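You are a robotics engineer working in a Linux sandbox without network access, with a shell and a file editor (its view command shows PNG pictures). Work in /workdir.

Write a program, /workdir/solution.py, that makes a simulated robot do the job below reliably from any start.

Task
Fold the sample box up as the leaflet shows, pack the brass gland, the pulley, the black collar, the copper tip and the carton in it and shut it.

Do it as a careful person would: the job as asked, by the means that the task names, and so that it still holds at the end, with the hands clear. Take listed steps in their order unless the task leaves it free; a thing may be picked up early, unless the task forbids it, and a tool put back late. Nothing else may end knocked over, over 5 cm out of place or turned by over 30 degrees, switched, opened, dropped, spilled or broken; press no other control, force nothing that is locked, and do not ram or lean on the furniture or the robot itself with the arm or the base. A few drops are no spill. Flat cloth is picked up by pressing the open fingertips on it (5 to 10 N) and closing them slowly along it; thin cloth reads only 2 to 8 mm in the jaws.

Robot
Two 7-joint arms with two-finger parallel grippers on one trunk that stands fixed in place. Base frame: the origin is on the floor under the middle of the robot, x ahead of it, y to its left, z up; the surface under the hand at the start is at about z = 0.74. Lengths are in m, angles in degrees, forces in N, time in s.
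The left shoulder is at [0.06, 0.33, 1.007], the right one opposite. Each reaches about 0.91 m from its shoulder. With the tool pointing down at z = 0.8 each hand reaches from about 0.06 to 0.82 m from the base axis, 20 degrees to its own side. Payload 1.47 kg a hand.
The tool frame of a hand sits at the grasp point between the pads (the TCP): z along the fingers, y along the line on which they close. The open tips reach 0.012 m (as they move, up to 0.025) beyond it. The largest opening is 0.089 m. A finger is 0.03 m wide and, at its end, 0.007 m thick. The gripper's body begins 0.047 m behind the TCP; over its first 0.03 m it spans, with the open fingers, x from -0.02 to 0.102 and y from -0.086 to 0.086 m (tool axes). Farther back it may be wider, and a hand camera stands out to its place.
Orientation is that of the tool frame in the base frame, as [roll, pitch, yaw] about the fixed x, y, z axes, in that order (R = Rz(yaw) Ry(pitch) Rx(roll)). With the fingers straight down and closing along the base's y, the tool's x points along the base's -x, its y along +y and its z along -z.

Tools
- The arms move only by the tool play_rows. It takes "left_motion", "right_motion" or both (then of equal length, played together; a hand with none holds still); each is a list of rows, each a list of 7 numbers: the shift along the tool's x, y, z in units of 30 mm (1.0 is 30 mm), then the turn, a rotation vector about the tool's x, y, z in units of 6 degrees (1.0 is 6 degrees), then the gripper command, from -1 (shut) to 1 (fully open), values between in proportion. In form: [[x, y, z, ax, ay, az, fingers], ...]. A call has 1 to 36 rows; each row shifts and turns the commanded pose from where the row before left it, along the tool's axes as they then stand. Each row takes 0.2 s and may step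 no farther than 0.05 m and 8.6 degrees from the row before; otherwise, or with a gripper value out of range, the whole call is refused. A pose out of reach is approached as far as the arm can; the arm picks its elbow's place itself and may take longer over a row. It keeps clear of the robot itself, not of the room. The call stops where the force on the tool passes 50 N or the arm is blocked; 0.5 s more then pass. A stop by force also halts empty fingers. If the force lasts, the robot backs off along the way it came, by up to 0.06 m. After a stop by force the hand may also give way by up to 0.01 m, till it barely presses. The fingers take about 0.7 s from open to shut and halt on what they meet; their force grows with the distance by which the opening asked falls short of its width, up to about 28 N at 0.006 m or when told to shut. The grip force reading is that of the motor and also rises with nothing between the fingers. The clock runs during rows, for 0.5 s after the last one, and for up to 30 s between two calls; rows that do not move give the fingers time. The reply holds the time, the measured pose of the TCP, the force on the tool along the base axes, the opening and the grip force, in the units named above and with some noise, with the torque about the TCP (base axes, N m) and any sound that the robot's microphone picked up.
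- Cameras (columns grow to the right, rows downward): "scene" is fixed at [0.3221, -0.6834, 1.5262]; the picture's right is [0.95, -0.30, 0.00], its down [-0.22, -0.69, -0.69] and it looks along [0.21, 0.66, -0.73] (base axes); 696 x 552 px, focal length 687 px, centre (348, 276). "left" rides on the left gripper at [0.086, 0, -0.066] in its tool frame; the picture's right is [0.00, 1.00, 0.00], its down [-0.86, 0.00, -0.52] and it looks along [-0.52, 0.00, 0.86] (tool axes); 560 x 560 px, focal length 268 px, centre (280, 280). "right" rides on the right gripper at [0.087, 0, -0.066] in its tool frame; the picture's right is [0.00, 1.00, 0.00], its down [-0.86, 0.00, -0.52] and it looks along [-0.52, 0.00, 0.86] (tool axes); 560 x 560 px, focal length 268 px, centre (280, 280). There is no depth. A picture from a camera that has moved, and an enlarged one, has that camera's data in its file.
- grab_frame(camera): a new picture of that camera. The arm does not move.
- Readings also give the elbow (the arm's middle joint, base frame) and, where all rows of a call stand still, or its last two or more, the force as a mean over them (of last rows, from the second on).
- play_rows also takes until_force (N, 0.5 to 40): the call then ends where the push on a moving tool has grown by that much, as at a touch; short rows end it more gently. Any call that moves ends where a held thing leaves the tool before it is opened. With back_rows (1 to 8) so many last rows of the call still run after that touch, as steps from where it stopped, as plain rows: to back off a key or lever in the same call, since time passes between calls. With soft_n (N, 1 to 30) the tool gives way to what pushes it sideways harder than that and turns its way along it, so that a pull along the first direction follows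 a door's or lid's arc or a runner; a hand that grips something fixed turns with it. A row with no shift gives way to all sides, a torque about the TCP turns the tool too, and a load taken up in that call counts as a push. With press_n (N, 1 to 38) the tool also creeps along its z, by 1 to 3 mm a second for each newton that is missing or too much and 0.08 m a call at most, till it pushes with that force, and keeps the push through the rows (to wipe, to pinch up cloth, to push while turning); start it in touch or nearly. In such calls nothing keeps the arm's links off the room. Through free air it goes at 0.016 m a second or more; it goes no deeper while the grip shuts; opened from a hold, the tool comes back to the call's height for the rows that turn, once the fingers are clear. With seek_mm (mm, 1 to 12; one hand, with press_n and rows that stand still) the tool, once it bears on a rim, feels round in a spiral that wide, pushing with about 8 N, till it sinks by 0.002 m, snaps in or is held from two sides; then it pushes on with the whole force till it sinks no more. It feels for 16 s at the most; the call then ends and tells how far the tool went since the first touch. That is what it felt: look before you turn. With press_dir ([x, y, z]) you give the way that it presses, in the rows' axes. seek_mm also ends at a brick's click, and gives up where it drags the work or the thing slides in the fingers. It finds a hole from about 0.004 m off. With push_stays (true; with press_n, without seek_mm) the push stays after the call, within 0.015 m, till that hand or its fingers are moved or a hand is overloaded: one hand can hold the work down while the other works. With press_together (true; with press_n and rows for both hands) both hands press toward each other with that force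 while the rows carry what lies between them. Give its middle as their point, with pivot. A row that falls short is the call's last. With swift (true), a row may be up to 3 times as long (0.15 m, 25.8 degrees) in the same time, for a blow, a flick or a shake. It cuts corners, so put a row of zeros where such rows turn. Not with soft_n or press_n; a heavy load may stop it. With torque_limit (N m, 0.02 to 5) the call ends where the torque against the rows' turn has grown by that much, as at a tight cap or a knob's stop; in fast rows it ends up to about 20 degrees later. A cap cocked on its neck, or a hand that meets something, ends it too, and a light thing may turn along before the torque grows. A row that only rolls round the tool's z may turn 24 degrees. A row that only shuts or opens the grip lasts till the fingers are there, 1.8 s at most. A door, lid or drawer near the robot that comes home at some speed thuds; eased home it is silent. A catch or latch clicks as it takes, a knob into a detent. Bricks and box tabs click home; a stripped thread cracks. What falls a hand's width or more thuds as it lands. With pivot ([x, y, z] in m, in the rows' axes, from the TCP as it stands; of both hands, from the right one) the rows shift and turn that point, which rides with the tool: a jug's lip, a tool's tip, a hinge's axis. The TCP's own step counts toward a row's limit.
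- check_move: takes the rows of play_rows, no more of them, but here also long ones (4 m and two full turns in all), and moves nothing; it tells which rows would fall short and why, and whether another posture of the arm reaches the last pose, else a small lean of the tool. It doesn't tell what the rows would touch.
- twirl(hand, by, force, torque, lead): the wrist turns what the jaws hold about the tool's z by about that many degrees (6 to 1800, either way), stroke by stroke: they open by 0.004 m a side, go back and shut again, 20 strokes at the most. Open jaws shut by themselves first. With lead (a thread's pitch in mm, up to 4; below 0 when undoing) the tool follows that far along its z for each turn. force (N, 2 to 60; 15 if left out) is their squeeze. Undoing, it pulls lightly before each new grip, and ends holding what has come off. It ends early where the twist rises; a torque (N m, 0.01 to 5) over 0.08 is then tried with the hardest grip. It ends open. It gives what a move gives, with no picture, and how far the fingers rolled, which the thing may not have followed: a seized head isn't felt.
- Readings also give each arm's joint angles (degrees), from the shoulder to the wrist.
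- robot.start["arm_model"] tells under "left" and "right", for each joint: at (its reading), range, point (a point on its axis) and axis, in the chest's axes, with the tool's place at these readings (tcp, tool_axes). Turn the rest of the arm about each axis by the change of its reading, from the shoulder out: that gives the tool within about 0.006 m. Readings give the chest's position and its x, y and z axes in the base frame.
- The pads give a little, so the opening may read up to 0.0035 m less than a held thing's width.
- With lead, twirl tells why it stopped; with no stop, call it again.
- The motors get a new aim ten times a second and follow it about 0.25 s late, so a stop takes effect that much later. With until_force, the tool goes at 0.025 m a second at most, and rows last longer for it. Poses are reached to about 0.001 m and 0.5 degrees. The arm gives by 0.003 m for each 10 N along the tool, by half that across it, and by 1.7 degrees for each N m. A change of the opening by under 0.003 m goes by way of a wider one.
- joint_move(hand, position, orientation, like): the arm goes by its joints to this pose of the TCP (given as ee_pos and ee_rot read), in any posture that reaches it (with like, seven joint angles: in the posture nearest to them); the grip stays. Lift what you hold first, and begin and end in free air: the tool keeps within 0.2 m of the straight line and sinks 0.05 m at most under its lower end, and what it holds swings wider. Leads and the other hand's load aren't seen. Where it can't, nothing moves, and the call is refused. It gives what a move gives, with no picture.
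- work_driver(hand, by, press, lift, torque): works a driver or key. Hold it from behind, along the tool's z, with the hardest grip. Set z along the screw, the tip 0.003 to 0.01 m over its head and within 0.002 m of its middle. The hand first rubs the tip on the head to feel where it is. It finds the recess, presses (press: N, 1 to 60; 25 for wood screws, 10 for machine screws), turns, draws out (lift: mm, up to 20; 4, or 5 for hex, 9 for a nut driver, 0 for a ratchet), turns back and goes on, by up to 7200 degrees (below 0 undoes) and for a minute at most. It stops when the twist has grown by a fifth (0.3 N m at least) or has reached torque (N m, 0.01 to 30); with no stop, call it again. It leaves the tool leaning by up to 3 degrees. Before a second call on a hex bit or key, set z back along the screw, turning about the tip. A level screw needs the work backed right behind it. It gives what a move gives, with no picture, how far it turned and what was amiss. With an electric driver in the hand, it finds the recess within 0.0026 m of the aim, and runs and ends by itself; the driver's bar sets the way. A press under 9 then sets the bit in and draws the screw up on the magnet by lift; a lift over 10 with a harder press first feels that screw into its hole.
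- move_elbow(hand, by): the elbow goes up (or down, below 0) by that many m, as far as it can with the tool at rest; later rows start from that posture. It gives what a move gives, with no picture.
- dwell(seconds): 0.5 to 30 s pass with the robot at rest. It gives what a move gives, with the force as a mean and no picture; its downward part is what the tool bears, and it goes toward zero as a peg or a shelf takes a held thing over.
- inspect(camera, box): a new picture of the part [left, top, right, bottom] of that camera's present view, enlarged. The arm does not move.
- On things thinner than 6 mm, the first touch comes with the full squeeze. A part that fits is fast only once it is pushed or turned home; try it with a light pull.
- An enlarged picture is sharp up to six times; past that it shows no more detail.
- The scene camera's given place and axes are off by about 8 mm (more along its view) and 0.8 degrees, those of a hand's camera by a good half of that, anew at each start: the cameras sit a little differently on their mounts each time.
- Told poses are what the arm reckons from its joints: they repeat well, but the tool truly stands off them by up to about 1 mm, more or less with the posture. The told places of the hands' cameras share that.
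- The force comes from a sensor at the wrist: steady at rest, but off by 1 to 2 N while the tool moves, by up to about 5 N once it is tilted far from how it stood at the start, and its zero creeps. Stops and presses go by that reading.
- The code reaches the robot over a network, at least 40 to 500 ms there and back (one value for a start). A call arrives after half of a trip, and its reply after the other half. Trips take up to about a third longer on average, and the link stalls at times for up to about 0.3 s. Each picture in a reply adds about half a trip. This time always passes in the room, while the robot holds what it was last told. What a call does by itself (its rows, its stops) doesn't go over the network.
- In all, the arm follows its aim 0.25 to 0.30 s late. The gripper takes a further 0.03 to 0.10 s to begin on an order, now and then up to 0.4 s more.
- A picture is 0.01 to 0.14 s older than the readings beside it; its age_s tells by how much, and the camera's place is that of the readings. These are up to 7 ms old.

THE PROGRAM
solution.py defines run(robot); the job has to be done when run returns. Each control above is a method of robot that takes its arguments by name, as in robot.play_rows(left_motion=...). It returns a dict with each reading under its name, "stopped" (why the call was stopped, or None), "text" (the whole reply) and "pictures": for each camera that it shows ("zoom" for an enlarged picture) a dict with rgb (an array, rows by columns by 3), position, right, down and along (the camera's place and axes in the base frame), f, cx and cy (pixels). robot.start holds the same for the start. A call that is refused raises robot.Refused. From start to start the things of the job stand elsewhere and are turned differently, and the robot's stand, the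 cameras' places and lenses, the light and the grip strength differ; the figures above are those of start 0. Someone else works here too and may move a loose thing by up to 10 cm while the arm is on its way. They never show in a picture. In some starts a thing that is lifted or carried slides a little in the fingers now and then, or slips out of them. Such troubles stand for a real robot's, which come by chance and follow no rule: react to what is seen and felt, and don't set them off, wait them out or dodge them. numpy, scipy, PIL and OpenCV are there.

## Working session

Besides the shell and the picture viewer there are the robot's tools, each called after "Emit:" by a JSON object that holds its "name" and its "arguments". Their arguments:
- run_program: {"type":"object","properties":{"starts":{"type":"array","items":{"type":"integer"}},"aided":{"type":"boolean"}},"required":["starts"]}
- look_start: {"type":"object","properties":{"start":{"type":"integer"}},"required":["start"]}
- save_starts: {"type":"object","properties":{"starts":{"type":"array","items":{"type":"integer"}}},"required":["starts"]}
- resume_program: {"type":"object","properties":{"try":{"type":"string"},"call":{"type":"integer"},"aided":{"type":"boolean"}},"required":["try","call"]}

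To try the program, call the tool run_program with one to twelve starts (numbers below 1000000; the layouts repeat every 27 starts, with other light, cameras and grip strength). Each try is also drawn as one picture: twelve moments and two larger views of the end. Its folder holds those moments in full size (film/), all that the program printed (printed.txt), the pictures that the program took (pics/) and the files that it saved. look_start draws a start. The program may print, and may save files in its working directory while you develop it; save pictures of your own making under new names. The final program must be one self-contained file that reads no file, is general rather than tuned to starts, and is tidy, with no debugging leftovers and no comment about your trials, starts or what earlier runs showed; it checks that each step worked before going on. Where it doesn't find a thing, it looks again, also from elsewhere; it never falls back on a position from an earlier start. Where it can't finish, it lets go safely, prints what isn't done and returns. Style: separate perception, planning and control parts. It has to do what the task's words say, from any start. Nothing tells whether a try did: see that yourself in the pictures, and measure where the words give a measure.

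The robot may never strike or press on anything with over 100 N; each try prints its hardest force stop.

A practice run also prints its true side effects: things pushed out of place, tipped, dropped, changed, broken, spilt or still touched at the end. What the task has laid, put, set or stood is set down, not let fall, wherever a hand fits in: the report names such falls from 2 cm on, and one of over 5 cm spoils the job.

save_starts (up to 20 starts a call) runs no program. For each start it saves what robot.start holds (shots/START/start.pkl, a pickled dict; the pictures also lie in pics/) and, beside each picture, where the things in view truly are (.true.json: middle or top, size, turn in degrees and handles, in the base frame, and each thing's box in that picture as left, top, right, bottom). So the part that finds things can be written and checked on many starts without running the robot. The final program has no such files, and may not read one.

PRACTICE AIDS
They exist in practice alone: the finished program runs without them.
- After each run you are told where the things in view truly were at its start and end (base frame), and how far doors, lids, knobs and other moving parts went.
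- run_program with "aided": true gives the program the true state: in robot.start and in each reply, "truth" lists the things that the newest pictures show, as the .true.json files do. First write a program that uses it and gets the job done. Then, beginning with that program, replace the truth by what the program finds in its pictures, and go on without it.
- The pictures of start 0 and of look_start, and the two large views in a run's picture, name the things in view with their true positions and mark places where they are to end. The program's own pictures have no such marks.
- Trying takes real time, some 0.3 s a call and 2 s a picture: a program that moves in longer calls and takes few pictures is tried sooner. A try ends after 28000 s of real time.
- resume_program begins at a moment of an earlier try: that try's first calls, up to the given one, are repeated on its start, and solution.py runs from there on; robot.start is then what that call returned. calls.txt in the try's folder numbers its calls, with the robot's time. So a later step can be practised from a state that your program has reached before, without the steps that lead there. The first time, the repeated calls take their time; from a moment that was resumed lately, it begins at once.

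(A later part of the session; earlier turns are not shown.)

Emit:
{"name": "run_program", "arguments": {"starts": [27,28,29,30,31,32,33,34], "aided": true}}

```text
start 27: the program ran to its end; ended at 987 s after 461 calls; force stops 0; side effects: none; picture: runs/096_start27/film.png
truly, at the start (base frame, m): sample box middle [0.448, 0.136, 0.741], turned -84.0 degrees; brass gland middle [0.527, 0.443, 0.753], turned -139.0 degrees; sample box inside top [0.449, 0.136, 0.743], turned -84.0 degrees; pulley middle [0.398, 0.518, 0.75], turned -86.0 degrees; black collar middle [0.461, 0.326, 0.749], turned 138.0 degrees; copper tip middle [0.463, -0.158, 0.755], turned -115.0 degrees; carton middle [0.54, -0.308, 0.751], turned -103.0 degrees; sample box left side middle [0.436, 0.245, 0.741], turned to 0.0 degrees (shut 90.0, open 0.0); sample box left back ear middle [0.527, 0.254, 0.741], turned to 0.0 degrees (shut 90.0, open 0.0); sample box left front ear middle [0.342, 0.234, 0.741], turned to -0.0 degrees (shut 90.0, open 0.0); sample box right front ear middle [0.366, 0.018, 0.741], turned to -0.0 degrees (shut 90.0, open 0.0); sample box left lid wing middle [0.617, 0.254, 0.741], turned to 0.0 degrees (shut 90.0, open 0.0); sample box right side middle [0.46, 0.028, 0.741], turned to 0.0 degrees (shut 90.0, open 0.0); sample box front wall middle [0.356, 0.126, 0.741], turned to -0.0 degrees (shut 90.0, open 0.0); sample box wall top middle [0.331, 0.123, 0.741], turned to -0.0 degrees (shut 90.0, open 0.0); sample box right back ear middle [0.55, 0.038, 0.741], turned to 0.0 degrees (shut 90.0, open 0.0)
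truly, at the end (base frame, m): sample box inside top [0.372, 0.166, 0.743], turned -90.0 degrees; sample box left side middle [0.371, 0.253, 0.764], turned to 90.8 degrees (shut 90.0, open 0.0); sample box left lid wing middle [0.376, 0.248, 0.766], turned to 90.1 degrees (shut 90.0, open 0.0); sample box wall top middle [0.304, 0.167, 0.787], turned to 81.1 degrees (shut 90.0, open 0.0); sample box lid middle [0.377, 0.166, 0.783], turned to 95.6 degrees (shut 90.0, open 0.0); sample box inner wall middle [0.308, 0.167, 0.765], turned to 98.1 degrees (shut 90.0, open 0.0); sample box front wall middle [0.301, 0.167, 0.764], turned to 89.4 degrees (shut 90.0, open 0.0); sample box lid flap middle [0.312, 0.167, 0.762], turned to 83.8 degrees (shut 90.0, open 0.0); sample box back wall middle [0.44, 0.166, 0.764], turned to 87.4 degrees (shut 90.0, open 0.0); sample box right lid wing middle [0.375, 0.084, 0.766], turned to 89.7 degrees (shut 90.0, open 0.0); sample box right side middle [0.37, 0.08, 0.764], turned to 89.7 degrees (shut 90.0, open 0.0)
truly, parts that move: sample box left side turns from 90 (shut) to 0 (open) degrees: 0 at the start, 0 to 145.8 on the way, 90.8 at the end; sample box left back ear turns from 90 (shut) to 0 (open) degrees: 0 at the start, -24.5 to 172 on the way, 89.4 at the end; sample box left front ear turns from 90 (shut) to 0 (open) degrees: -0 at the start, -24.6 to 172 on the way, 89.6 at the end; sample box right front ear turns from 90 (shut) to 0 (open) degrees: -0 at the start, -24.5 to 172 on the way, 89.6 at the end; sample box left lid wing turns from 90 (shut) to 0 (open) degrees: 0 at the start, 0 to 172 on the way, 90.1 at the end; sample box right side turns from 90 (shut) to 0 (open) degrees: 0 at the start, 0 to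 145.8 on the way, 89.7 at the end; sample box front wall turns from 90 (shut) to 0 (open) degrees: -0 at the start, -0.2 to 90.7 on the way, 89.4 at the end; sample box wall top turns from 90 (shut) to 0 (open) degrees: -0 at the start, -0 to 86.2 on the way, 81.1 at the end
pack the carton: the right hand does not reach a pose
reached 20

start 28: the program ran to its end; ended at 905 s after 449 calls; force stops 0; side effects: none; picture: runs/096_start28/film.png
truly, at the start (base frame, m): sample box middle [0.51, -0.099, 0.741], turned -90.0 degrees; brass gland middle [0.443, 0.336, 0.753], turned -175.0 degrees; sample box inside top [0.511, -0.099, 0.743], turned -90.0 degrees; pulley middle [0.676, 0.123, 0.75], turned 132.0 degrees; black collar middle [0.464, 0.218, 0.749], turned 91.0 degrees; copper tip middle [0.675, -0.295, 0.755], turned 127.0 degrees; carton middle [0.54, -0.379, 0.751], turned 135.0 degrees; sample box left side middle [0.509, 0.01, 0.741], turned to 0.0 degrees (shut 90.0, open 0.0); sample box left back ear middle [0.6, 0.01, 0.741], turned to 0.0 degrees (shut 90.0, open 0.0); sample box left front ear middle [0.415, 0.009, 0.741], turned to -0.0 degrees (shut 90.0, open 0.0); sample box right front ear middle [0.416, -0.209, 0.741], turned to -0.0 degrees (shut 90.0, open 0.0); sample box right side middle [0.51, -0.208, 0.741], turned to 0.0 degrees (shut 90.0, open 0.0); sample box left lid wing middle [0.69, 0.0, 0.741], turned to 0.0 degrees (shut 90.0, open 0.0); sample box wall top middle [0.392, -0.1, 0.741], turned to -0.0 degrees (shut 90.0, open 0.0); sample box front wall middle [0.418, -0.1, 0.741], turned to -0.0 degrees (shut 90.0, open 0.0); sample box inner wall middle [0.366, -0.1, 0.741], turned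 to 0.0 degrees (shut 90.0, open 0.0)
truly, at the end (base frame, m): sample box inside top [0.404, 0.01, 0.743], turned -90.0 degrees; sample box left side middle [0.402, 0.097, 0.764], turned to 90.1 degrees (shut 90.0, open 0.0); sample box left lid wing middle [0.407, 0.092, 0.766], turned to 89.2 degrees (shut 90.0, open 0.0); sample box right side middle [0.403, -0.076, 0.764], turned to 89.8 degrees (shut 90.0, open 0.0); sample box right lid wing middle [0.408, -0.072, 0.766], turned to 89.3 degrees (shut 90.0, open 0.0); sample box wall top middle [0.337, 0.01, 0.787], turned to 81.7 degrees (shut 90.0, open 0.0); sample box inner wall middle [0.34, 0.01, 0.765], turned to 97.4 degrees (shut 90.0, open 0.0); sample box lid middle [0.41, 0.01, 0.783], turned to 95.6 degrees (shut 90.0, open 0.0); sample box front wall middle [0.333, 0.01, 0.764], turned to 89.4 degrees (shut 90.0, open 0.0); sample box lid flap middle [0.345, 0.01, 0.762], turned to 83.9 degrees (shut 90.0, open 0.0); sample box back wall middle [0.473, 0.011, 0.764], turned to 87.4 degrees (shut 90.0, open 0.0)
truly, parts that move: sample box left side turns from 90 (shut) to 0 (open) degrees: 0 at the start, -0.1 to 145.9 on the way, 90.1 at the end; sample box left back ear turns from 90 (shut) to 0 (open) degrees: 0 at the start, -25 to 172 on the way, 89.4 at the end; sample box left front ear turns from 90 (shut) to 0 (open) degrees: -0 at the start, -25.1 to 172 on the way, 89.6 at the end; sample box right front ear turns from 90 (shut) to 0 (open) degrees: -0 at the start, -22.5 to 172 on the way, 89.6 at the end; sample box right side turns from 90 (shut) to 0 (open) degrees: 0 at the start, 0 to 145.1 on the way, 89.8 at the end; sample box left lid wing turns from 90 (shut) to 0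 (open) degrees: 0 at the start, 0 to 172 on the way, 89.2 at the end; sample box wall top turns from 90 (shut) to 0 (open) degrees: -0 at the start, -0 to 85.8 on the way, 81.7 at the end; sample box front wall turns from 90 (shut) to 0 (open) degrees: -0 at the start, -0.2 to 90.7 on the way, 89.4 at the end
reached 20

start 29: the program ran to its end; ended at 132 s after 82 calls; force stops 0; side effects: none; picture: runs/096_start29/film.png
truly, at the start (base frame, m): sample box middle [0.517, 0.013, 0.741], turned -73.0 degrees; brass gland middle [0.287, 0.233, 0.753], turned -8.0 degrees; sample box inside top [0.518, 0.013, 0.743], turned -73.0 degrees; pulley middle [0.32, 0.313, 0.75], turned 102.0 degrees; black collar middle [0.419, 0.203, 0.749], turned -40.0 degrees; copper tip middle [0.546, -0.398, 0.755], turned -26.0 degrees; carton middle [0.326, -0.368, 0.751], turned 86.0 degrees; sample box right front ear middle [0.459, -0.119, 0.741], turned to -0.0 degrees (shut 90.0, open 0.0); sample box right side middle [0.549, -0.092, 0.741], turned to 0.0 degrees (shut 90.0, open 0.0); sample box inner wall middle [0.38, -0.029, 0.741], turned to 0.0 degrees (shut 90.0, open 0.0); sample box wall top middle [0.404, -0.022, 0.741], turned to -0.0 degrees (shut 90.0, open 0.0); sample box front wall middle [0.429, -0.014, 0.741], turned to -0.0 degrees (shut 90.0, open 0.0); sample box left front ear middle [0.394, 0.089, 0.741], turned to -0.0 degrees (shut 90.0, open 0.0); sample box left side middle [0.484, 0.117, 0.741], turned to 0.0 degrees (shut 90.0, open 0.0); sample box right back ear middle [0.636, -0.065, 0.741], turned to 0.0 degrees (shut 90.0, open 0.0); sample box left back ear middle [0.572, 0.144, 0.741], turned to 0.0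 degrees (shut 90.0, open 0.0)
truly, at the end (base frame, m): sample box middle [0.517, 0.013, 0.741], turned -73.0 degrees; brass gland middle [0.257, 0.188, 0.755], turned -38.0 degrees; sample box inside top [0.518, 0.013, 0.743], turned -73.0 degrees; pulley middle [0.32, 0.313, 0.75], turned 102.0 degrees; black collar middle [0.426, 0.292, 0.749], turned -40.0 degrees; copper tip middle [0.546, -0.398, 0.755], turned -26.0 degrees; carton middle [0.326, -0.368, 0.751], turned 86.0 degrees; sample box right front ear middle [0.459, -0.119, 0.741], turned to -0.0 degrees (shut 90.0, open 0.0); sample box left front ear middle [0.394, 0.089, 0.741], turned to -0.0 degrees (shut 90.0, open 0.0); sample box left side middle [0.484, 0.117, 0.741], turned to 0.0 degrees (shut 90.0, open 0.0); sample box inner wall middle [0.38, -0.029, 0.741], turned to 0.0 degrees (shut 90.0, open 0.0); sample box left back ear middle [0.572, 0.144, 0.741], turned to 0.0 degrees (shut 90.0, open 0.0); sample box wall top middle [0.404, -0.022, 0.741], turned to -0.0 degrees (shut 90.0, open 0.0); sample box right side middle [0.549, -0.092, 0.741], turned to 0.0 degrees (shut 90.0, open 0.0); sample box front wall middle [0.429, -0.014, 0.741], turned to -0.0 degrees (shut 90.0, open 0.0); leaflet middle [0.704, -0.418, 0.873], turned -91.0 degrees
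truly, parts that move: sample box right front ear turns from 90 (shut) to 0 (open) degrees: -0 at the start, -0 to -0 on the way, -0 at the end; sample box right side turns from 90 (shut) to 0 (open) degrees: 0 at the start, 0 to 0 on the way, 0 at the end; sample box inner wall turns from 90 (shut) to 0 (open) degrees: 0 at the start, 0 to 0 on the way, 0 at the end; sample box wall top turns from 90 (shut) to 0 (open) degrees: -0 at the start, -0 to -0 on the way, -0 at the end; sample box front wall turns from 90 (shut) to 0 (open) degrees: -0 at the start, -0 to -0 on the way, -0 at the end; sample box left front ear turns from 90 (shut) to 0 (open) degrees: -0 at the start, -0 to -0 on the way, -0 at the end; sample box left side turns from 90 (shut) to 0 (open) degrees: 0 at the start, 0 to 0 on the way, 0 at the end; sample box right back ear turns from 90 (shut) to 0 (open) degrees: 0 at the start, 0 to 0 on the way, 0 at the end
make room to fold: the brass gland left the fingers
make room to fold: the brass gland left the fingers
make room to fold: the brass gland is not in the fingers
make room to fold: the brass gland is not in the fingers
make room to fold: the brass gland is not in the fingers
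FAILED at 1 make room to fold

start 30: the program ran to its end; ended at 997 s after 493 calls; force stops 0; side effects: none; picture: runs/096_start30/film.png
truly, at the start (base frame, m): sample box middle [0.571, -0.009, 0.741], turned -44.0 degrees; brass gland middle [0.427, 0.153, 0.753], turned -115.0 degrees; sample box inside top [0.573, -0.008, 0.743], turned -44.0 degrees; pulley middle [0.57, 0.324, 0.75], turned -88.0 degrees; black collar middle [0.434, 0.267, 0.749], turned 167.0 degrees; copper tip middle [0.466, -0.241, 0.755], turned 148.0 degrees; carton middle [0.491, -0.382, 0.751], turned -104.0 degrees; sample box inner wall middle [0.472, -0.112, 0.741], turned to 0.0 degrees (shut 90.0, open 0.0); sample box wall top middle [0.49, -0.094, 0.741], turned to -0.0 degrees (shut 90.0, open 0.0); sample box right front ear middle [0.584, -0.153, 0.741], turned to -0.0 degrees (shut 90.0, open 0.0); sample box front wall middle [0.508, -0.075, 0.741], turned to -0.0 degrees (shut 90.0, open 0.0); sample box left front ear middle [0.428, -0.001, 0.741], turned to -0.0 degrees (shut 90.0, open 0.0); sample box left side middle [0.493, 0.067, 0.741], turned to 0.0 degrees (shut 90.0, open 0.0); sample box left back ear middle [0.557, 0.132, 0.741], turned to 0.0 degrees (shut 90.0, open 0.0); sample box right side middle [0.65, -0.085, 0.741], turned to 0.0 degrees (shut 90.0, open 0.0); sample box left lid wing middle [0.626, 0.19, 0.741], turned to 0.0 degrees (shut 90.0, open 0.0)
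truly, at the end (base frame, m): sample box left side middle [0.41, 0.155, 0.764], turned to 89.6 degrees (shut 90.0, open 0.0); sample box left lid wing middle [0.415, 0.15, 0.767], turned to 89.6 degrees (shut 90.0, open 0.0); sample box wall top middle [0.343, 0.069, 0.787], turned to 81.4 degrees (shut 90.0, open 0.0); sample box inner wall middle [0.347, 0.069, 0.765], turned to 97.6 degrees (shut 90.0, open 0.0); sample box front wall middle [0.34, 0.069, 0.764], turned to 89.4 degrees (shut 90.0, open 0.0); sample box lid flap middle [0.352, 0.069, 0.763], turned to 84.6 degrees (shut 90.0, open 0.0); sample box lid middle [0.416, 0.068, 0.784], turned to 94.9 degrees (shut 90.0, open 0.0); sample box back wall middle [0.48, 0.068, 0.764], turned to 87.3 degrees (shut 90.0, open 0.0); sample box right side middle [0.409, -0.018, 0.764], turned to 89.6 degrees (shut 90.0, open 0.0)
truly, parts that move: sample box inner wall turns from 90 (shut) to 0 (open) degrees: 0 at the start, 0 to 126 on the way, 97.6 at the end; sample box wall top turns from 90 (shut) to 0 (open) degrees: -0 at the start, -0 to 86 on the way, 81.4 at the end; sample box right front ear turns from 90 (shut) to 0 (open) degrees: -0 at the start, -24.1 to 172 on the way, 89.6 at the end; sample box front wall turns from 90 (shut) to 0 (open) degrees: -0 at the start, -0.2 to 90.7 on the way, 89.4 at the end; sample box left front ear turns from 90 (shut) to 0 (open) degrees: -0 at the start, -24.2 to 172 on the way, 89.6 at the end; sample box left side turns from 90 (shut) to 0 (open) degrees: 0 at the start, -0.1 to 145.7 on the way, 89.6 at the end; sample box left back ear turns from 90 (shut) to 0 (open) degrees: 0 at the start, -24.1 to 172 on the way, 89.4 at the end; sample box right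 side turns from 90 (shut) to 0 (open) degrees: 0 at the start, 0 to 145.6 on the way, 89.6 at the end
pack the carton: the carton left the fingers
reached 20

start 31: the program ran to its end; ended at 950 s after 501 calls; force stops 0; side effects: none; picture: runs/096_start31/film.png
truly, at the start (base frame, m): sample box middle [0.53, -0.056, 0.741], turned -99.0 degrees; brass gland middle [0.538, 0.11, 0.753], turned -124.0 degrees; sample box inside top [0.532, -0.056, 0.743], turned -99.0 degrees; pulley middle [0.399, 0.075, 0.75], turned -109.0 degrees; black collar middle [0.574, 0.18, 0.749], turned -24.0 degrees; copper tip middle [0.633, -0.356, 0.755], turned -161.0 degrees; carton middle [0.491, -0.388, 0.751], turned 17.0 degrees; sample box right front ear middle [0.42, -0.149, 0.741], turned to -0.0 degrees (shut 90.0, open 0.0); sample box right side middle [0.514, -0.164, 0.741], turned to 0.0 degrees (shut 90.0, open 0.0); sample box left front ear middle [0.454, 0.066, 0.741], turned to -0.0 degrees (shut 90.0, open 0.0); sample box front wall middle [0.44, -0.042, 0.741], turned to -0.0 degrees (shut 90.0, open 0.0); sample box wall top middle [0.414, -0.038, 0.741], turned to -0.0 degrees (shut 90.0, open 0.0); sample box inner wall middle [0.389, -0.034, 0.741], turned to 0.0 degrees (shut 90.0, open 0.0); sample box right back ear middle [0.604, -0.178, 0.741], turned to 0.0 degrees (shut 90.0, open 0.0); sample box left side middle [0.547, 0.052, 0.741], turned to 0.0 degrees (shut 90.0, open 0.0); sample box back wall middle [0.621, -0.07, 0.741], turned to -0.0 degrees (shut 90.0, open 0.0)
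truly, at the end (base frame, m): sample box inside top [0.405, 0.008, 0.743], turned -90.0 degrees; sample box left side middle [0.403, 0.095, 0.764], turned to 89.7 degrees (shut 90.0, open 0.0); sample box left lid wing middle [0.409, 0.091, 0.766], turned to 88.8 degrees (shut 90.0, open 0.0); sample box right side middle [0.403, -0.078, 0.764], turned to 89.9 degrees (shut 90.0, open 0.0); sample box right lid wing middle [0.408, -0.074, 0.766], turned to 89.1 degrees (shut 90.0, open 0.0); sample box wall top middle [0.337, 0.009, 0.787], turned to 81.5 degrees (shut 90.0, open 0.0); sample box inner wall middle [0.341, 0.009, 0.765], turned to 97.5 degrees (shut 90.0, open 0.0); sample box front wall middle [0.334, 0.009, 0.764], turned to 89.4 degrees (shut 90.0, open 0.0); sample box lid middle [0.41, 0.008, 0.783], turned to 95.6 degrees (shut 90.0, open 0.0); sample box lid flap middle [0.345, 0.009, 0.762], turned to 84.0 degrees (shut 90.0, open 0.0); sample box back wall middle [0.473, 0.008, 0.764], turned to 87.4 degrees (shut 90.0, open 0.0)
truly, parts that move: sample box right front ear turns from 90 (shut) to 0 (open) degrees: -0 at the start, -24.3 to 172 on the way, 89.6 at the end; sample box right side turns from 90 (shut) to 0 (open) degrees: 0 at the start, 0 to 145.7 on the way, 89.9 at the end; sample box left front ear turns from 90 (shut) to 0 (open) degrees: -0 at the start, -23.8 to 172 on the way, 89.6 at the end; sample box front wall turns from 90 (shut) to 0 (open) degrees: -0 at the start, -0.2 to 90.7 on the way, 89.4 at the end; sample box wall top turns from 90 (shut) to 0 (open) degrees: -0 at the start, -0 to 86.5 on the way, 81.5 at the end; sample box inner wall turns from 90 (shut) to 0 (open) degrees: 0 at the start, 0 to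 125.1 on the way, 97.5 at the end; sample box right back ear turns from 90 (shut) to 0 (open) degrees: 0 at the start, -24.2 to 172 on the way, 89.4 at the end; sample box left side turns from 90 (shut) to 0 (open) degrees: 0 at the start, 0 to 145.5 on the way, 89.7 at the end
pack the carton: the carton left the fingers
reached 20

start 32: the program ran to its end; ended at 901 s after 430 calls; force stops 0; side effects: none; picture: runs/096_start32/film.png
truly, at the start (base frame, m): sample box middle [0.537, 0.089, 0.741], turned -72.0 degrees; brass gland middle [0.499, 0.387, 0.753], turned -128.0 degrees; sample box inside top [0.538, 0.09, 0.743], turned -72.0 degrees; pulley middle [0.597, 0.345, 0.75], turned 88.0 degrees; black collar middle [0.52, 0.469, 0.749], turned -164.0 degrees; copper tip middle [0.587, -0.172, 0.755], turned 105.0 degrees; carton middle [0.523, -0.134, 0.751], turned -107.0 degrees; sample box right front ear middle [0.481, -0.044, 0.741], turned to -0.0 degrees (shut 90.0, open 0.0); sample box wall top middle [0.425, 0.053, 0.741], turned to -0.0 degrees (shut 90.0, open 0.0); sample box front wall middle [0.449, 0.061, 0.741], turned to -0.0 degrees (shut 90.0, open 0.0); sample box inner wall middle [0.401, 0.045, 0.741], turned to 0.0 degrees (shut 90.0, open 0.0); sample box right side middle [0.57, -0.014, 0.741], turned to 0.0 degrees (shut 90.0, open 0.0); sample box right back ear middle [0.657, 0.014, 0.741], turned to 0.0 degrees (shut 90.0, open 0.0); sample box left front ear middle [0.413, 0.164, 0.741], turned to -0.0 degrees (shut 90.0, open 0.0); sample box left back ear middle [0.589, 0.221, 0.741], turned to 0.0 degrees (shut 90.0, open 0.0); sample box left side middle [0.503, 0.193, 0.741],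 turned to 0.0 degrees (shut 90.0, open 0.0)
truly, at the end (base frame, m): sample box middle [0.37, 0.088, 0.741], turned -90.0 degrees; sample box inside top [0.372, 0.088, 0.743], turned -90.0 degrees; sample box left side middle [0.37, 0.175, 0.764], turned to 90.3 degrees (shut 90.0, open 0.0); sample box left lid wing middle [0.375, 0.171, 0.766], turned to 89.5 degrees (shut 90.0, open 0.0); sample box wall top middle [0.304, 0.088, 0.787], turned to 84.0 degrees (shut 90.0, open 0.0); sample box lid middle [0.377, 0.088, 0.783], turned to 95.6 degrees (shut 90.0, open 0.0); sample box inner wall middle [0.308, 0.088, 0.765], turned to 95.1 degrees (shut 90.0, open 0.0); sample box front wall middle [0.301, 0.088, 0.764], turned to 89.4 degrees (shut 90.0, open 0.0); sample box lid flap middle [0.313, 0.088, 0.762], turned to 84.0 degrees (shut 90.0, open 0.0); sample box back wall middle [0.44, 0.089, 0.764], turned to 87.4 degrees (shut 90.0, open 0.0); sample box right lid wing middle [0.376, 0.006, 0.766], turned to 89.5 degrees (shut 90.0, open 0.0); sample box right side middle [0.371, 0.002, 0.764], turned to 89.7 degrees (shut 90.0, open 0.0)
truly, parts that move: sample box right front ear turns from 90 (shut) to 0 (open) degrees: -0 at the start, -23.3 to 172 on the way, 89.6 at the end; sample box wall top turns from 90 (shut) to 0 (open) degrees: -0 at the start, -0 to 86.4 on the way, 84 at the end; sample box front wall turns from 90 (shut) to 0 (open) degrees: -0 at the start, -0.2 to 90.7 on the way, 89.4 at the end; sample box inner wall turns from 90 (shut) to 0 (open) degrees: 0 at the start, 0 to 126.2 on the way, 95.1 at the end; sample box right side turns from 90 (shut) to 0 (open) degrees: 0 at the start, 0 to 145.4 on the way, 89.7 at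 the end; sample box right back ear turns from 90 (shut) to 0 (open) degrees: 0 at the start, -23.3 to 172 on the way, 89.4 at the end; sample box left front ear turns from 90 (shut) to 0 (open) degrees: -0 at the start, -23.3 to 172 on the way, 89.6 at the end; sample box left back ear turns from 90 (shut) to 0 (open) degrees: 0 at the start, -23.3 to 172 on the way, 89.4 at the end
reached 20

start 33: the program ran to its end; ended at 926 s after 509 calls; force stops 0; side effects: none; picture: runs/096_start33/film.png
truly, at the start (base frame, m): sample box middle [0.576, 0.095, 0.741], turned -116.0 degrees; brass gland middle [0.592, 0.48, 0.753], turned 116.0 degrees; sample box inside top [0.577, 0.094, 0.743], turned -116.0 degrees; pulley middle [0.667, 0.413, 0.75], turned 156.0 degrees; black collar middle [0.51, 0.449, 0.749], turned 164.0 degrees; copper tip middle [0.617, -0.111, 0.755], turned 107.0 degrees; carton middle [0.53, -0.196, 0.751], turned -13.0 degrees; sample box right side middle [0.528, -0.004, 0.741], turned to 0.0 degrees (shut 90.0, open 0.0); sample box right front ear middle [0.443, 0.037, 0.741], turned to -0.0 degrees (shut 90.0, open 0.0); sample box right back ear middle [0.611, -0.043, 0.741], turned to 0.0 degrees (shut 90.0, open 0.0); sample box front wall middle [0.493, 0.135, 0.741], turned to -0.0 degrees (shut 90.0, open 0.0); sample box wall top middle [0.47, 0.146, 0.741], turned to -0.0 degrees (shut 90.0, open 0.0); sample box inner wall middle [0.447, 0.157, 0.741], turned to 0.0 degrees (shut 90.0, open 0.0); sample box back wall middle [0.658, 0.055, 0.741], turned to -0.0 degrees (shut 90.0, open 0.0); sample box right lid wing middle [0.696, -0.073, 0.741], turned to 0.0 degrees (shut 90.0, open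 0.0); sample box left front ear middle [0.538, 0.234, 0.741], turned to -0.0 degrees (shut 90.0, open 0.0)
truly, at the end (base frame, m): sample box inside top [0.461, 0.079, 0.743], turned -90.0 degrees; sample box left side middle [0.459, 0.166, 0.764], turned to 89.9 degrees (shut 90.0, open 0.0); sample box left lid wing middle [0.464, 0.162, 0.767], turned to 88.8 degrees (shut 90.0, open 0.0); sample box wall top middle [0.393, 0.079, 0.787], turned to 82.7 degrees (shut 90.0, open 0.0); sample box front wall middle [0.39, 0.079, 0.764], turned to 89.4 degrees (shut 90.0, open 0.0); sample box inner wall middle [0.397, 0.079, 0.765], turned to 96.3 degrees (shut 90.0, open 0.0); sample box lid flap middle [0.401, 0.079, 0.763], turned to 84.5 degrees (shut 90.0, open 0.0); sample box lid middle [0.466, 0.079, 0.784], turned to 95.0 degrees (shut 90.0, open 0.0); sample box back wall middle [0.529, 0.079, 0.764], turned to 87.3 degrees (shut 90.0, open 0.0); sample box right side middle [0.459, -0.007, 0.764], turned to 90.0 degrees (shut 90.0, open 0.0); sample box right lid wing middle [0.464, -0.003, 0.767], turned to 88.6 degrees (shut 90.0, open 0.0)
truly, parts that move: sample box right side turns from 90 (shut) to 0 (open) degrees: 0 at the start, 0 to 145.6 on the way, 90 at the end; sample box right front ear turns from 90 (shut) to 0 (open) degrees: -0 at the start, -23.9 to 172 on the way, 89.6 at the end; sample box right back ear turns from 90 (shut) to 0 (open) degrees: 0 at the start, -23.8 to 172 on the way, 89.4 at the end; sample box front wall turns from 90 (shut) to 0 (open) degrees: -0 at the start, -0.2 to 90.7 on the way, 89.4 at the end; sample box wall top turns from 90 (shut) to 0 (open) degrees: -0 at the start, -0 to 88.4 on the way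, 82.7 at the end; sample box inner wall turns from 90 (shut) to 0 (open) degrees: 0 at the start, 0 to 129.6 on the way, 96.3 at the end; sample box back wall turns from 90 (shut) to 0 (open) degrees: -0 at the start, -0.2 to 90.6 on the way, 87.3 at the end; sample box right lid wing turns from 90 (shut) to 0 (open) degrees: 0 at the start, 0 to 172 on the way, 88.6 at the end
make room to fold: the copper tip left the fingers
pack the brass gland: the brass gland left the fingers
pack the copper tip: the copper tip left the fingers
reached 20

start 34: the program ran to its end; ended at 961 s after 452 calls; force stops 0; side effects: none; picture: runs/096_start34/film.png
truly, at the start (base frame, m): sample box middle [0.469, -0.138, 0.741], turned -81.0 degrees; brass gland middle [0.486, 0.208, 0.753], turned -9.0 degrees; sample box inside top [0.471, -0.138, 0.743], turned -81.0 degrees; pulley middle [0.34, 0.101, 0.75], turned 164.0 degrees; black collar middle [0.608, 0.232, 0.749], turned -159.0 degrees; copper tip middle [0.669, -0.29, 0.755], turned -52.0 degrees; carton middle [0.428, -0.314, 0.751], turned 112.0 degrees; sample box right front ear middle [0.393, -0.26, 0.741], turned to -0.0 degrees (shut 90.0, open 0.0); sample box right side middle [0.486, -0.246, 0.741], turned to 0.0 degrees (shut 90.0, open 0.0); sample box wall top middle [0.353, -0.156, 0.741], turned to -0.0 degrees (shut 90.0, open 0.0); sample box front wall middle [0.379, -0.152, 0.741], turned to -0.0 degrees (shut 90.0, open 0.0); sample box inner wall middle [0.328, -0.16, 0.741], turned to 0.0 degrees (shut 90.0, open 0.0); sample box left front ear middle [0.359, -0.045, 0.741], turned to -0.0 degrees (shut 90.0, open 0.0); sample box left side middle [0.452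, -0.03, 0.741], turned to 0.0 degrees (shut 90.0, open 0.0); sample box right back ear middle [0.576, -0.232, 0.741], turned to 0.0 degrees (shut 90.0, open 0.0); sample box left back ear middle [0.543, -0.016, 0.741], turned to 0.0 degrees (shut 90.0, open 0.0)
truly, at the end (base frame, m): sample box inside top [0.362, 0.0, 0.743], turned -90.0 degrees; sample box left side middle [0.36, 0.087, 0.764], turned to 90.3 degrees (shut 90.0, open 0.0); sample box right side middle [0.36, -0.086, 0.764], turned to 89.6 degrees (shut 90.0, open 0.0); sample box left lid wing middle [0.365, 0.082, 0.767], turned to 89.9 degrees (shut 90.0, open 0.0); sample box right lid wing middle [0.365, -0.082, 0.767], turned to 89.4 degrees (shut 90.0, open 0.0); sample box wall top middle [0.294, 0.0, 0.787], turned to 83.0 degrees (shut 90.0, open 0.0); sample box lid middle [0.367, 0.0, 0.784], turned to 95.0 degrees (shut 90.0, open 0.0); sample box inner wall middle [0.298, 0.0, 0.765], turned to 96.0 degrees (shut 90.0, open 0.0); sample box lid flap middle [0.302, 0.0, 0.763], turned to 84.6 degrees (shut 90.0, open 0.0); sample box front wall middle [0.291, 0.0, 0.764], turned to 89.4 degrees (shut 90.0, open 0.0); sample box back wall middle [0.43, 0.0, 0.764], turned to 87.3 degrees (shut 90.0, open 0.0)
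truly, parts that move: sample box right front ear turns from 90 (shut) to 0 (open) degrees: -0 at the start, -22.7 to 172 on the way, 89.6 at the end; sample box right side turns from 90 (shut) to 0 (open) degrees: 0 at the start, 0 to 145 on the way, 89.6 at the end; sample box wall top turns from 90 (shut) to 0 (open) degrees: -0 at the start, -0 to 85.5 on the way, 83 at the end; sample box front wall turns from 90 (shut) to 0 (open) degrees: -0 at the start, -0.2 to 90.7 on the way, 89.4 at the end; sample box inner wall turns from 90 (shut) to 0 (open) degrees: 0 at the start, 0 to 126.1 on the way, 96 at the end; sample box left front ear turns from 90 (shut) to 0 (open) degrees: -0 at the start, -24 to 172 on the way, 89.6 at the end; sample box left side turns from 90 (shut) to 0 (open) degrees: 0 at the start, -0.1 to 145.6 on the way, 90.3 at the end; sample box right back ear turns from 90 (shut) to 0 (open) degrees: 0 at the start, -22.6 to 172 on the way, 89.4 at the end
reached 20
```

```bash
cd /workdir; sed -n '1,200p' runs/096_start29/log.txt | cut -c1-175 | grep -v "^$" | tail -85
```

```text
   SPOT pulley True [320.6 313.   -0. ] n28 a1.00 err [ 0.6  0.  -0. ] tilt 0
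   SPOT carton True [ 328.3 -368.    86.8] n34 a1.00 err [ 2.3 -0.   0.8] tilt 0
   SPOT black collar True [420.5 203.4  -0. ] n37 a0.86 err [ 1.5  0.4 -0. ] tilt 0
   SPOT brass gland True [287.6 233.9  20.7] n20 a0.70 err [ 0.6  0.9 -1.3] tilt 0
   SPOT copper tip True [ 548. -399.    0.] n28 a0.96 err [ 2. -1.  0.] tilt 0
   table [ 236.  908. -648.  644.] stations [array([440.,  60.,   0.]), array([370.,  60.,   0.]), array([370.,  60.,   0.])] obst [(array([ 608., -624.]), array([ 876., -208.
## 1 make room to fold (resume at call 10)
11 28s R(330,-330,180)g61.9 J[-5,-40,4,156,3,65,-3]    box(1,0;-0.0)  
12 29s L(340,225,328)g88.8    box(1,0;-0.0)  
13 35s L(420,203,74)g61.9    box(1,0;0.0)  
   SPOT black collar True [419.8 203.    0. ] n54 a0.87 err [0.8 0.  0. ] tilt 0
15 36s L(420,203,54)g61.9    box(1,0;0.0)  
16 38s L(419,203,9)g61.9    box(1,0;0.0)  
17 40s L(419,203,5)g37.6    box(1,0;0.0)  
18 42s L(419,202,63)g37.6    box(1,0;0.0) held[-0.1  0.4 -4. ] t0 
19 43s L(426,292,63)g37.6    box(1,0;0.0) held[-0.1  0.3 -3.9] t0 
20 46s L(426,292,5)g37.6 F(-0,0,2) touch   box(1,0;0.0) held[-0.3 -0.1 -4.1] t0 
21 48s L(426,292,6)g43.9    box(1,0;0.0)  
22 49s L(426,292,36)g43.9    box(1,0;0.0)  
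23 50s L(426,292,100)g43.9    box(1,0;0.0)  
24 52s L(426,292,150)g43.9    box(1,0;0.0)  
25 54s L(287,234,75)g54.0    box(1,0;0.1)  
   SPOT brass gland True [287.2 232.7  25.4] n43 a0.86 err [ 0.2 -0.3  3.4] tilt 0
27 56s L(287,233,55)g54.0 J[-1,-33,30,171,25,41,31]    box(1,0;0.1)  
28 58s L(288,233,7)g54.0    box(1,0;0.1)  
29 60s L(288,233,4)g36.7    box(1,0;0.1)  
30 62s L(287,233,62)g0.0 LEFT-TOOL   box(1,0;0.1) held[-0.6  4.6 49.3] t0 
PRINT make room to fold: the brass gland left the fingers
31 63s L(287,234,150)g0.0    box(1,0;-0.0) held[ -1.1   5.3 136.6] t0 
32 64s R(330,-330,180)g61.9    box(1,0;-0.0) held[ -39.9 -558.9  166.9] t0 
33 66s L(287,234,150)g0.0    box(1,0;-0.0)  
34 69s L(287,233,75)g55.6    box(1,0;0.1)  
   SPOT brass gland True [289.1 229.4  20.3] n44 a0.84 err [ 0.1  0.4 -0.7] tilt 0
36 70s L(289,229,55)g55.6    box(1,0;0.1)  
37 73s L(289,229,8)g55.6    box(1,0;0.0)  
38 74s L(289,229,5)g36.7    box(1,0;0.0)  
39 76s L(289,229,62)g13.9    box(1,0;0.1) held[-4.6 33.4 43.3] t82 
40 77s L(289,229,63)g0.0 LEFT-TOOL   box(1,0;0.1) held[-8.3 36.8 47.9] t104 
PRINT make room to fold: the brass gland left the fingers
41 78s L(289,229,150)g0.0    box(1,0;-0.0) held[ -8.6  37.2 134.9] t104 
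42 79s R(330,-330,180)g61.9    box(1,0;-0.0) held[ -69.9 -535.9  165. ] t104 
43 81s L(289,229,150)g0.0    box(1,0;-0.0)  
44 82s L(288,229,76)g56.4    box(1,0;0.1)  
   SPOT brass gland True [254.3 209.6 -27.2] n21 a0.44 err [-4.7  3.6  3.8] tilt 104
46 84s L(288,229,150)g56.4    box(1,0;-0.0)  
47 86s L(254,210,75)g56.4    box(1,0;-0.0)  
   SPOT brass gland True [254.5 208.2  29.5] n25 a0.47 err [-4.5  2.2  0.5] tilt 104
49 87s L(255,207,55)g56.4    box(1,0;-0.0)  
50 90s L(255,208,7)g56.4    box(1,0;0.1)  
51 92s L(255,208,4)g26.0    box(1,0;0.1)  
PRINT make room to fold: the brass gland is not in the fingers
52 93s L(255,208,5)g39.6    box(1,0;0.1)  
53 94s L(255,208,150)g39.6    box(1,0;-0.0)  
54 96s R(330,-330,180)g61.9    box(1,0;-0.0)  
55 98s L(255,208,150)g39.6    box(1,0;-0.0)  
56 99s L(254,209,74)g55.6    box(1,0;-0.0)  
   SPOT brass gland True [253.2 201.6  34.8] n26 a0.49 err [-4.8  1.6 -1.2] tilt 104
58 101s L(254,208,150)g55.6    box(1,0;-0.0)  
59 102s L(253,202,75)g55.6    box(1,0;-0.0)  
   SPOT brass gland True [253.1 201.7 -21.8] n25 a0.51 err [-4.9  1.7  2.2] tilt 104
61 103s L(254,202,55)g55.6    box(1,0;0.1)  
62 106s L(253,202,7)g55.6    box(1,0;0.1)  
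63 107s L(253,202,4)g26.0    box(1,0;0.1)  
PRINT make room to fold: the brass gland is not in the fingers
64 109s L(253,202,5)g39.6    box(1,0;0.1)  
65 110s L(254,201,150)g39.6    box(1,0;-0.0)  
66 111s R(330,-330,180)g61.9    box(1,0;-0.0)  
67 113s L(254,201,150)g39.6    box(1,0;-0.0)  
68 115s L(253,202,75)g55.6    box(1,0;-0.0)  
   SPOT brass gland True [252.2 194.7 -16.2] n25 a0.52 err [-4.8  0.7 -1.2] tilt 104
70 116s L(253,201,150)g55.6    box(1,0;-0.0)  
71 118s L(252,195,75)g55.6    box(1,0;-0.0)  
   SPOT brass gland True [251.5 194.8 -15.1] n24 a0.52 err [-5.5  0.8 -0.1] tilt 104
73 119s L(252,195,55)g55.6    box(1,0;0.1)  
74 122s L(252,194,7)g55.6    box(1,0;0.1)  
75 123s L(252,195,4)g26.0    box(1,0;0.1)  
PRINT make room to fold: the brass gland is not in the fingers
76 124s L(252,195,5)g39.6    box(1,0;0.1)  
77 126s L(251,195,150)g39.6    box(1,0;-0.0)  
78 127s R(330,-330,180)g61.9    box(1,0;-0.0)  
PRINT FAILED at 1 make room to fold
79 128s L(251,195,150)g39.6    box(1,0;-0.0)  
80 129s R(330,-330,180)g61.9    box(1,0;-0.0)  
81 130s L(251,195,150)g39.6 R(330,-330,180)g61.9    box(1,0;-0.0)  
82 132s L(330,330,179)g60.0 R(330,-330,180)g61.9    box(1,0;-0.0)  
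```

```bash
cd /workdir && ls runs/096_start29/pics | head -40; sed -n 24,32p runs/096_start29/calls.txt | cut -c1-400; for r in runs/09[06]*; do echo $r $(grep -A4 "SPOT brass gland" $r/log.txt | grep -E "^[0-9]+ .*,[3-7]\)g3[0-9]" | sed 's/.*)g//;s/ .*//' | tr '\n' ' '); done
```

```text
000_left.json
000_left.png
000_right.json
000_right.png
000_scene.json
000_scene.png
004_left.json
004_left.png
005_right.json
005_right.png
008_left.json
008_left.png
009_right.json
009_right.png
011_left.json
011_left.png
012_right.json
012_right.png
018_left.json
018_left.png
033_left.json
033_left.png
045_left.json
045_left.png
057_left.json
057_left.png
060_left.json
060_left.png
072_left.json
072_left.png
075_left.json
075_left.png
086_left.json
086_left.png
089_left.json
089_left.png
24 52.1 s play_rows
25 54.4 s play_rows
26 54.5 s grab_frame
27 55.7 s play_rows
28 58.2 s play_rows
29 60.2 s play_rows
30 62.1 s play_rows
31 63.4 s play_rows
32 64.5 s play_rows
runs/090_start14 36.4 36.8
runs/090_start15 36.7 36.7
runs/090_start16 36.9 36.9
runs/090_start17 36.7 36.7
runs/096_start27 36.7
runs/096_start28 36.7
runs/096_start29 36.7 36.7
runs/096_start30 37.0 37.0
runs/096_start31 36.7 36.7
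runs/096_start32 36.8
runs/096_start33 36.8 36.8
runs/096_start34 36.8
```

```bash
cd /workdir && grep -H -B1 -A1 "left the fingers" runs/*/log.txt | grep -v "^--" | sed 's/runs\///;s/\/log.txt//;s/box([^)]*)//' | cut -c1-150 | tail -60
```

```text
065_start5-297 537s L(221,259,63)g0.0 F(-3,0,-1) LEFT-TOOL    held[  4.5 -10.7  52.9] t0 
065_start5:PRINT pack the pulley: the pulley left the fingers
065_start5-298 538s L(224,258,152)g0.0     held[  0.7 -11.7 141.9] t0 
065_start5-314 564s L(226,270,63)g0.0 LEFT-TOOL    held[-6.9 -1.6 53.3] t0 
065_start5:PRINT pack the pulley: the pulley left the fingers
065_start5-315 565s L(226,270,151)g0.0     held[ -7.2  -1.8 140.7] t0 
088_start14-19 40s L(463,225,65)g0.0 LEFT-TOOL    held[ 3.3 -2.2 54.5] t0 
088_start14:PRINT make room to fold: the pulley left the fingers
088_start14-20 42s L(463,225,149)g0.0     held[  3.2  -2.5 139.3] t0 
090_start14-446 837s R(115,-453,66)g0.0 LEFT-TOOL    held[-2.4 -9.3 51.4] t0 
090_start14:PRINT pack the copper tip: the copper tip left the fingers
090_start14-447 838s L(-129,251,180)g60.0     held[242.3 694.4 163.4] t0 
096_start29-30 62s L(287,233,62)g0.0 LEFT-TOOL    held[-0.6  4.6 49.3] t0 
096_start29:PRINT make room to fold: the brass gland left the fingers
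096_start29-31 63s L(287,234,150)g0.0     held[ -1.1   5.3 136.6] t0 
096_start29-40 77s L(289,229,63)g0.0 LEFT-TOOL    held[-8.3 36.8 47.9] t104 
096_start29:PRINT make room to fold: the brass gland left the fingers
096_start29-41 78s L(289,229,150)g0.0     held[ -8.6  37.2 134.9] t104 
096_start30-355 739s R(26,-104,66)g0.0 F(-1,3,2) LEFT-TOOL    held[ 67.7 108.5  55. ] t0 
096_start30:PRINT pack the carton: the carton left the fingers
096_start30-356 740s L(-78,260,179)g60.1     held[115.8 490.5 167.8] t0 
096_start31-366 710s R(25,-129,64)g0.0 F(-1,3,0) LEFT-TOOL    held[109.5 131.9  53.8] t0 
096_start31:PRINT pack the carton: the carton left the fingers
096_start31-367 712s L(-74,321,179)g60.0     held[136.2 618.2 167.3] t0 
096_start33-30 60s R(644,-193,56)g0.0 LEFT-TOOL    held[ 0.3 21.2 42.3] t90 
096_start33:PRINT make room to fold: the copper tip left the fingers
096_start33-31 61s L(340,226,328)g89.0     held[-303.1 -441.3  312.8] t90 
096_start33-396 742s L(135,399,63)g0.0 LEFT-TOOL    held[ 2.3  1.4 49.7] t0 
096_start33:PRINT pack the brass gland: the brass gland left the fingers
096_start33-397 743s L(135,399,150)g0.0     held[  2.3   1.1 137.5] t0 
096_start33-435 806s R(-24,-144,67)g0.0 F(-1,4,0) LEFT-TOOL    held[108.8 103.   53.3] t90 
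096_start33:PRINT pack the copper tip: the copper tip left the fingers
096_start33-436 806s L(-129,250,179)g59.5     held[210.3 501.7 164.5] t90 
```

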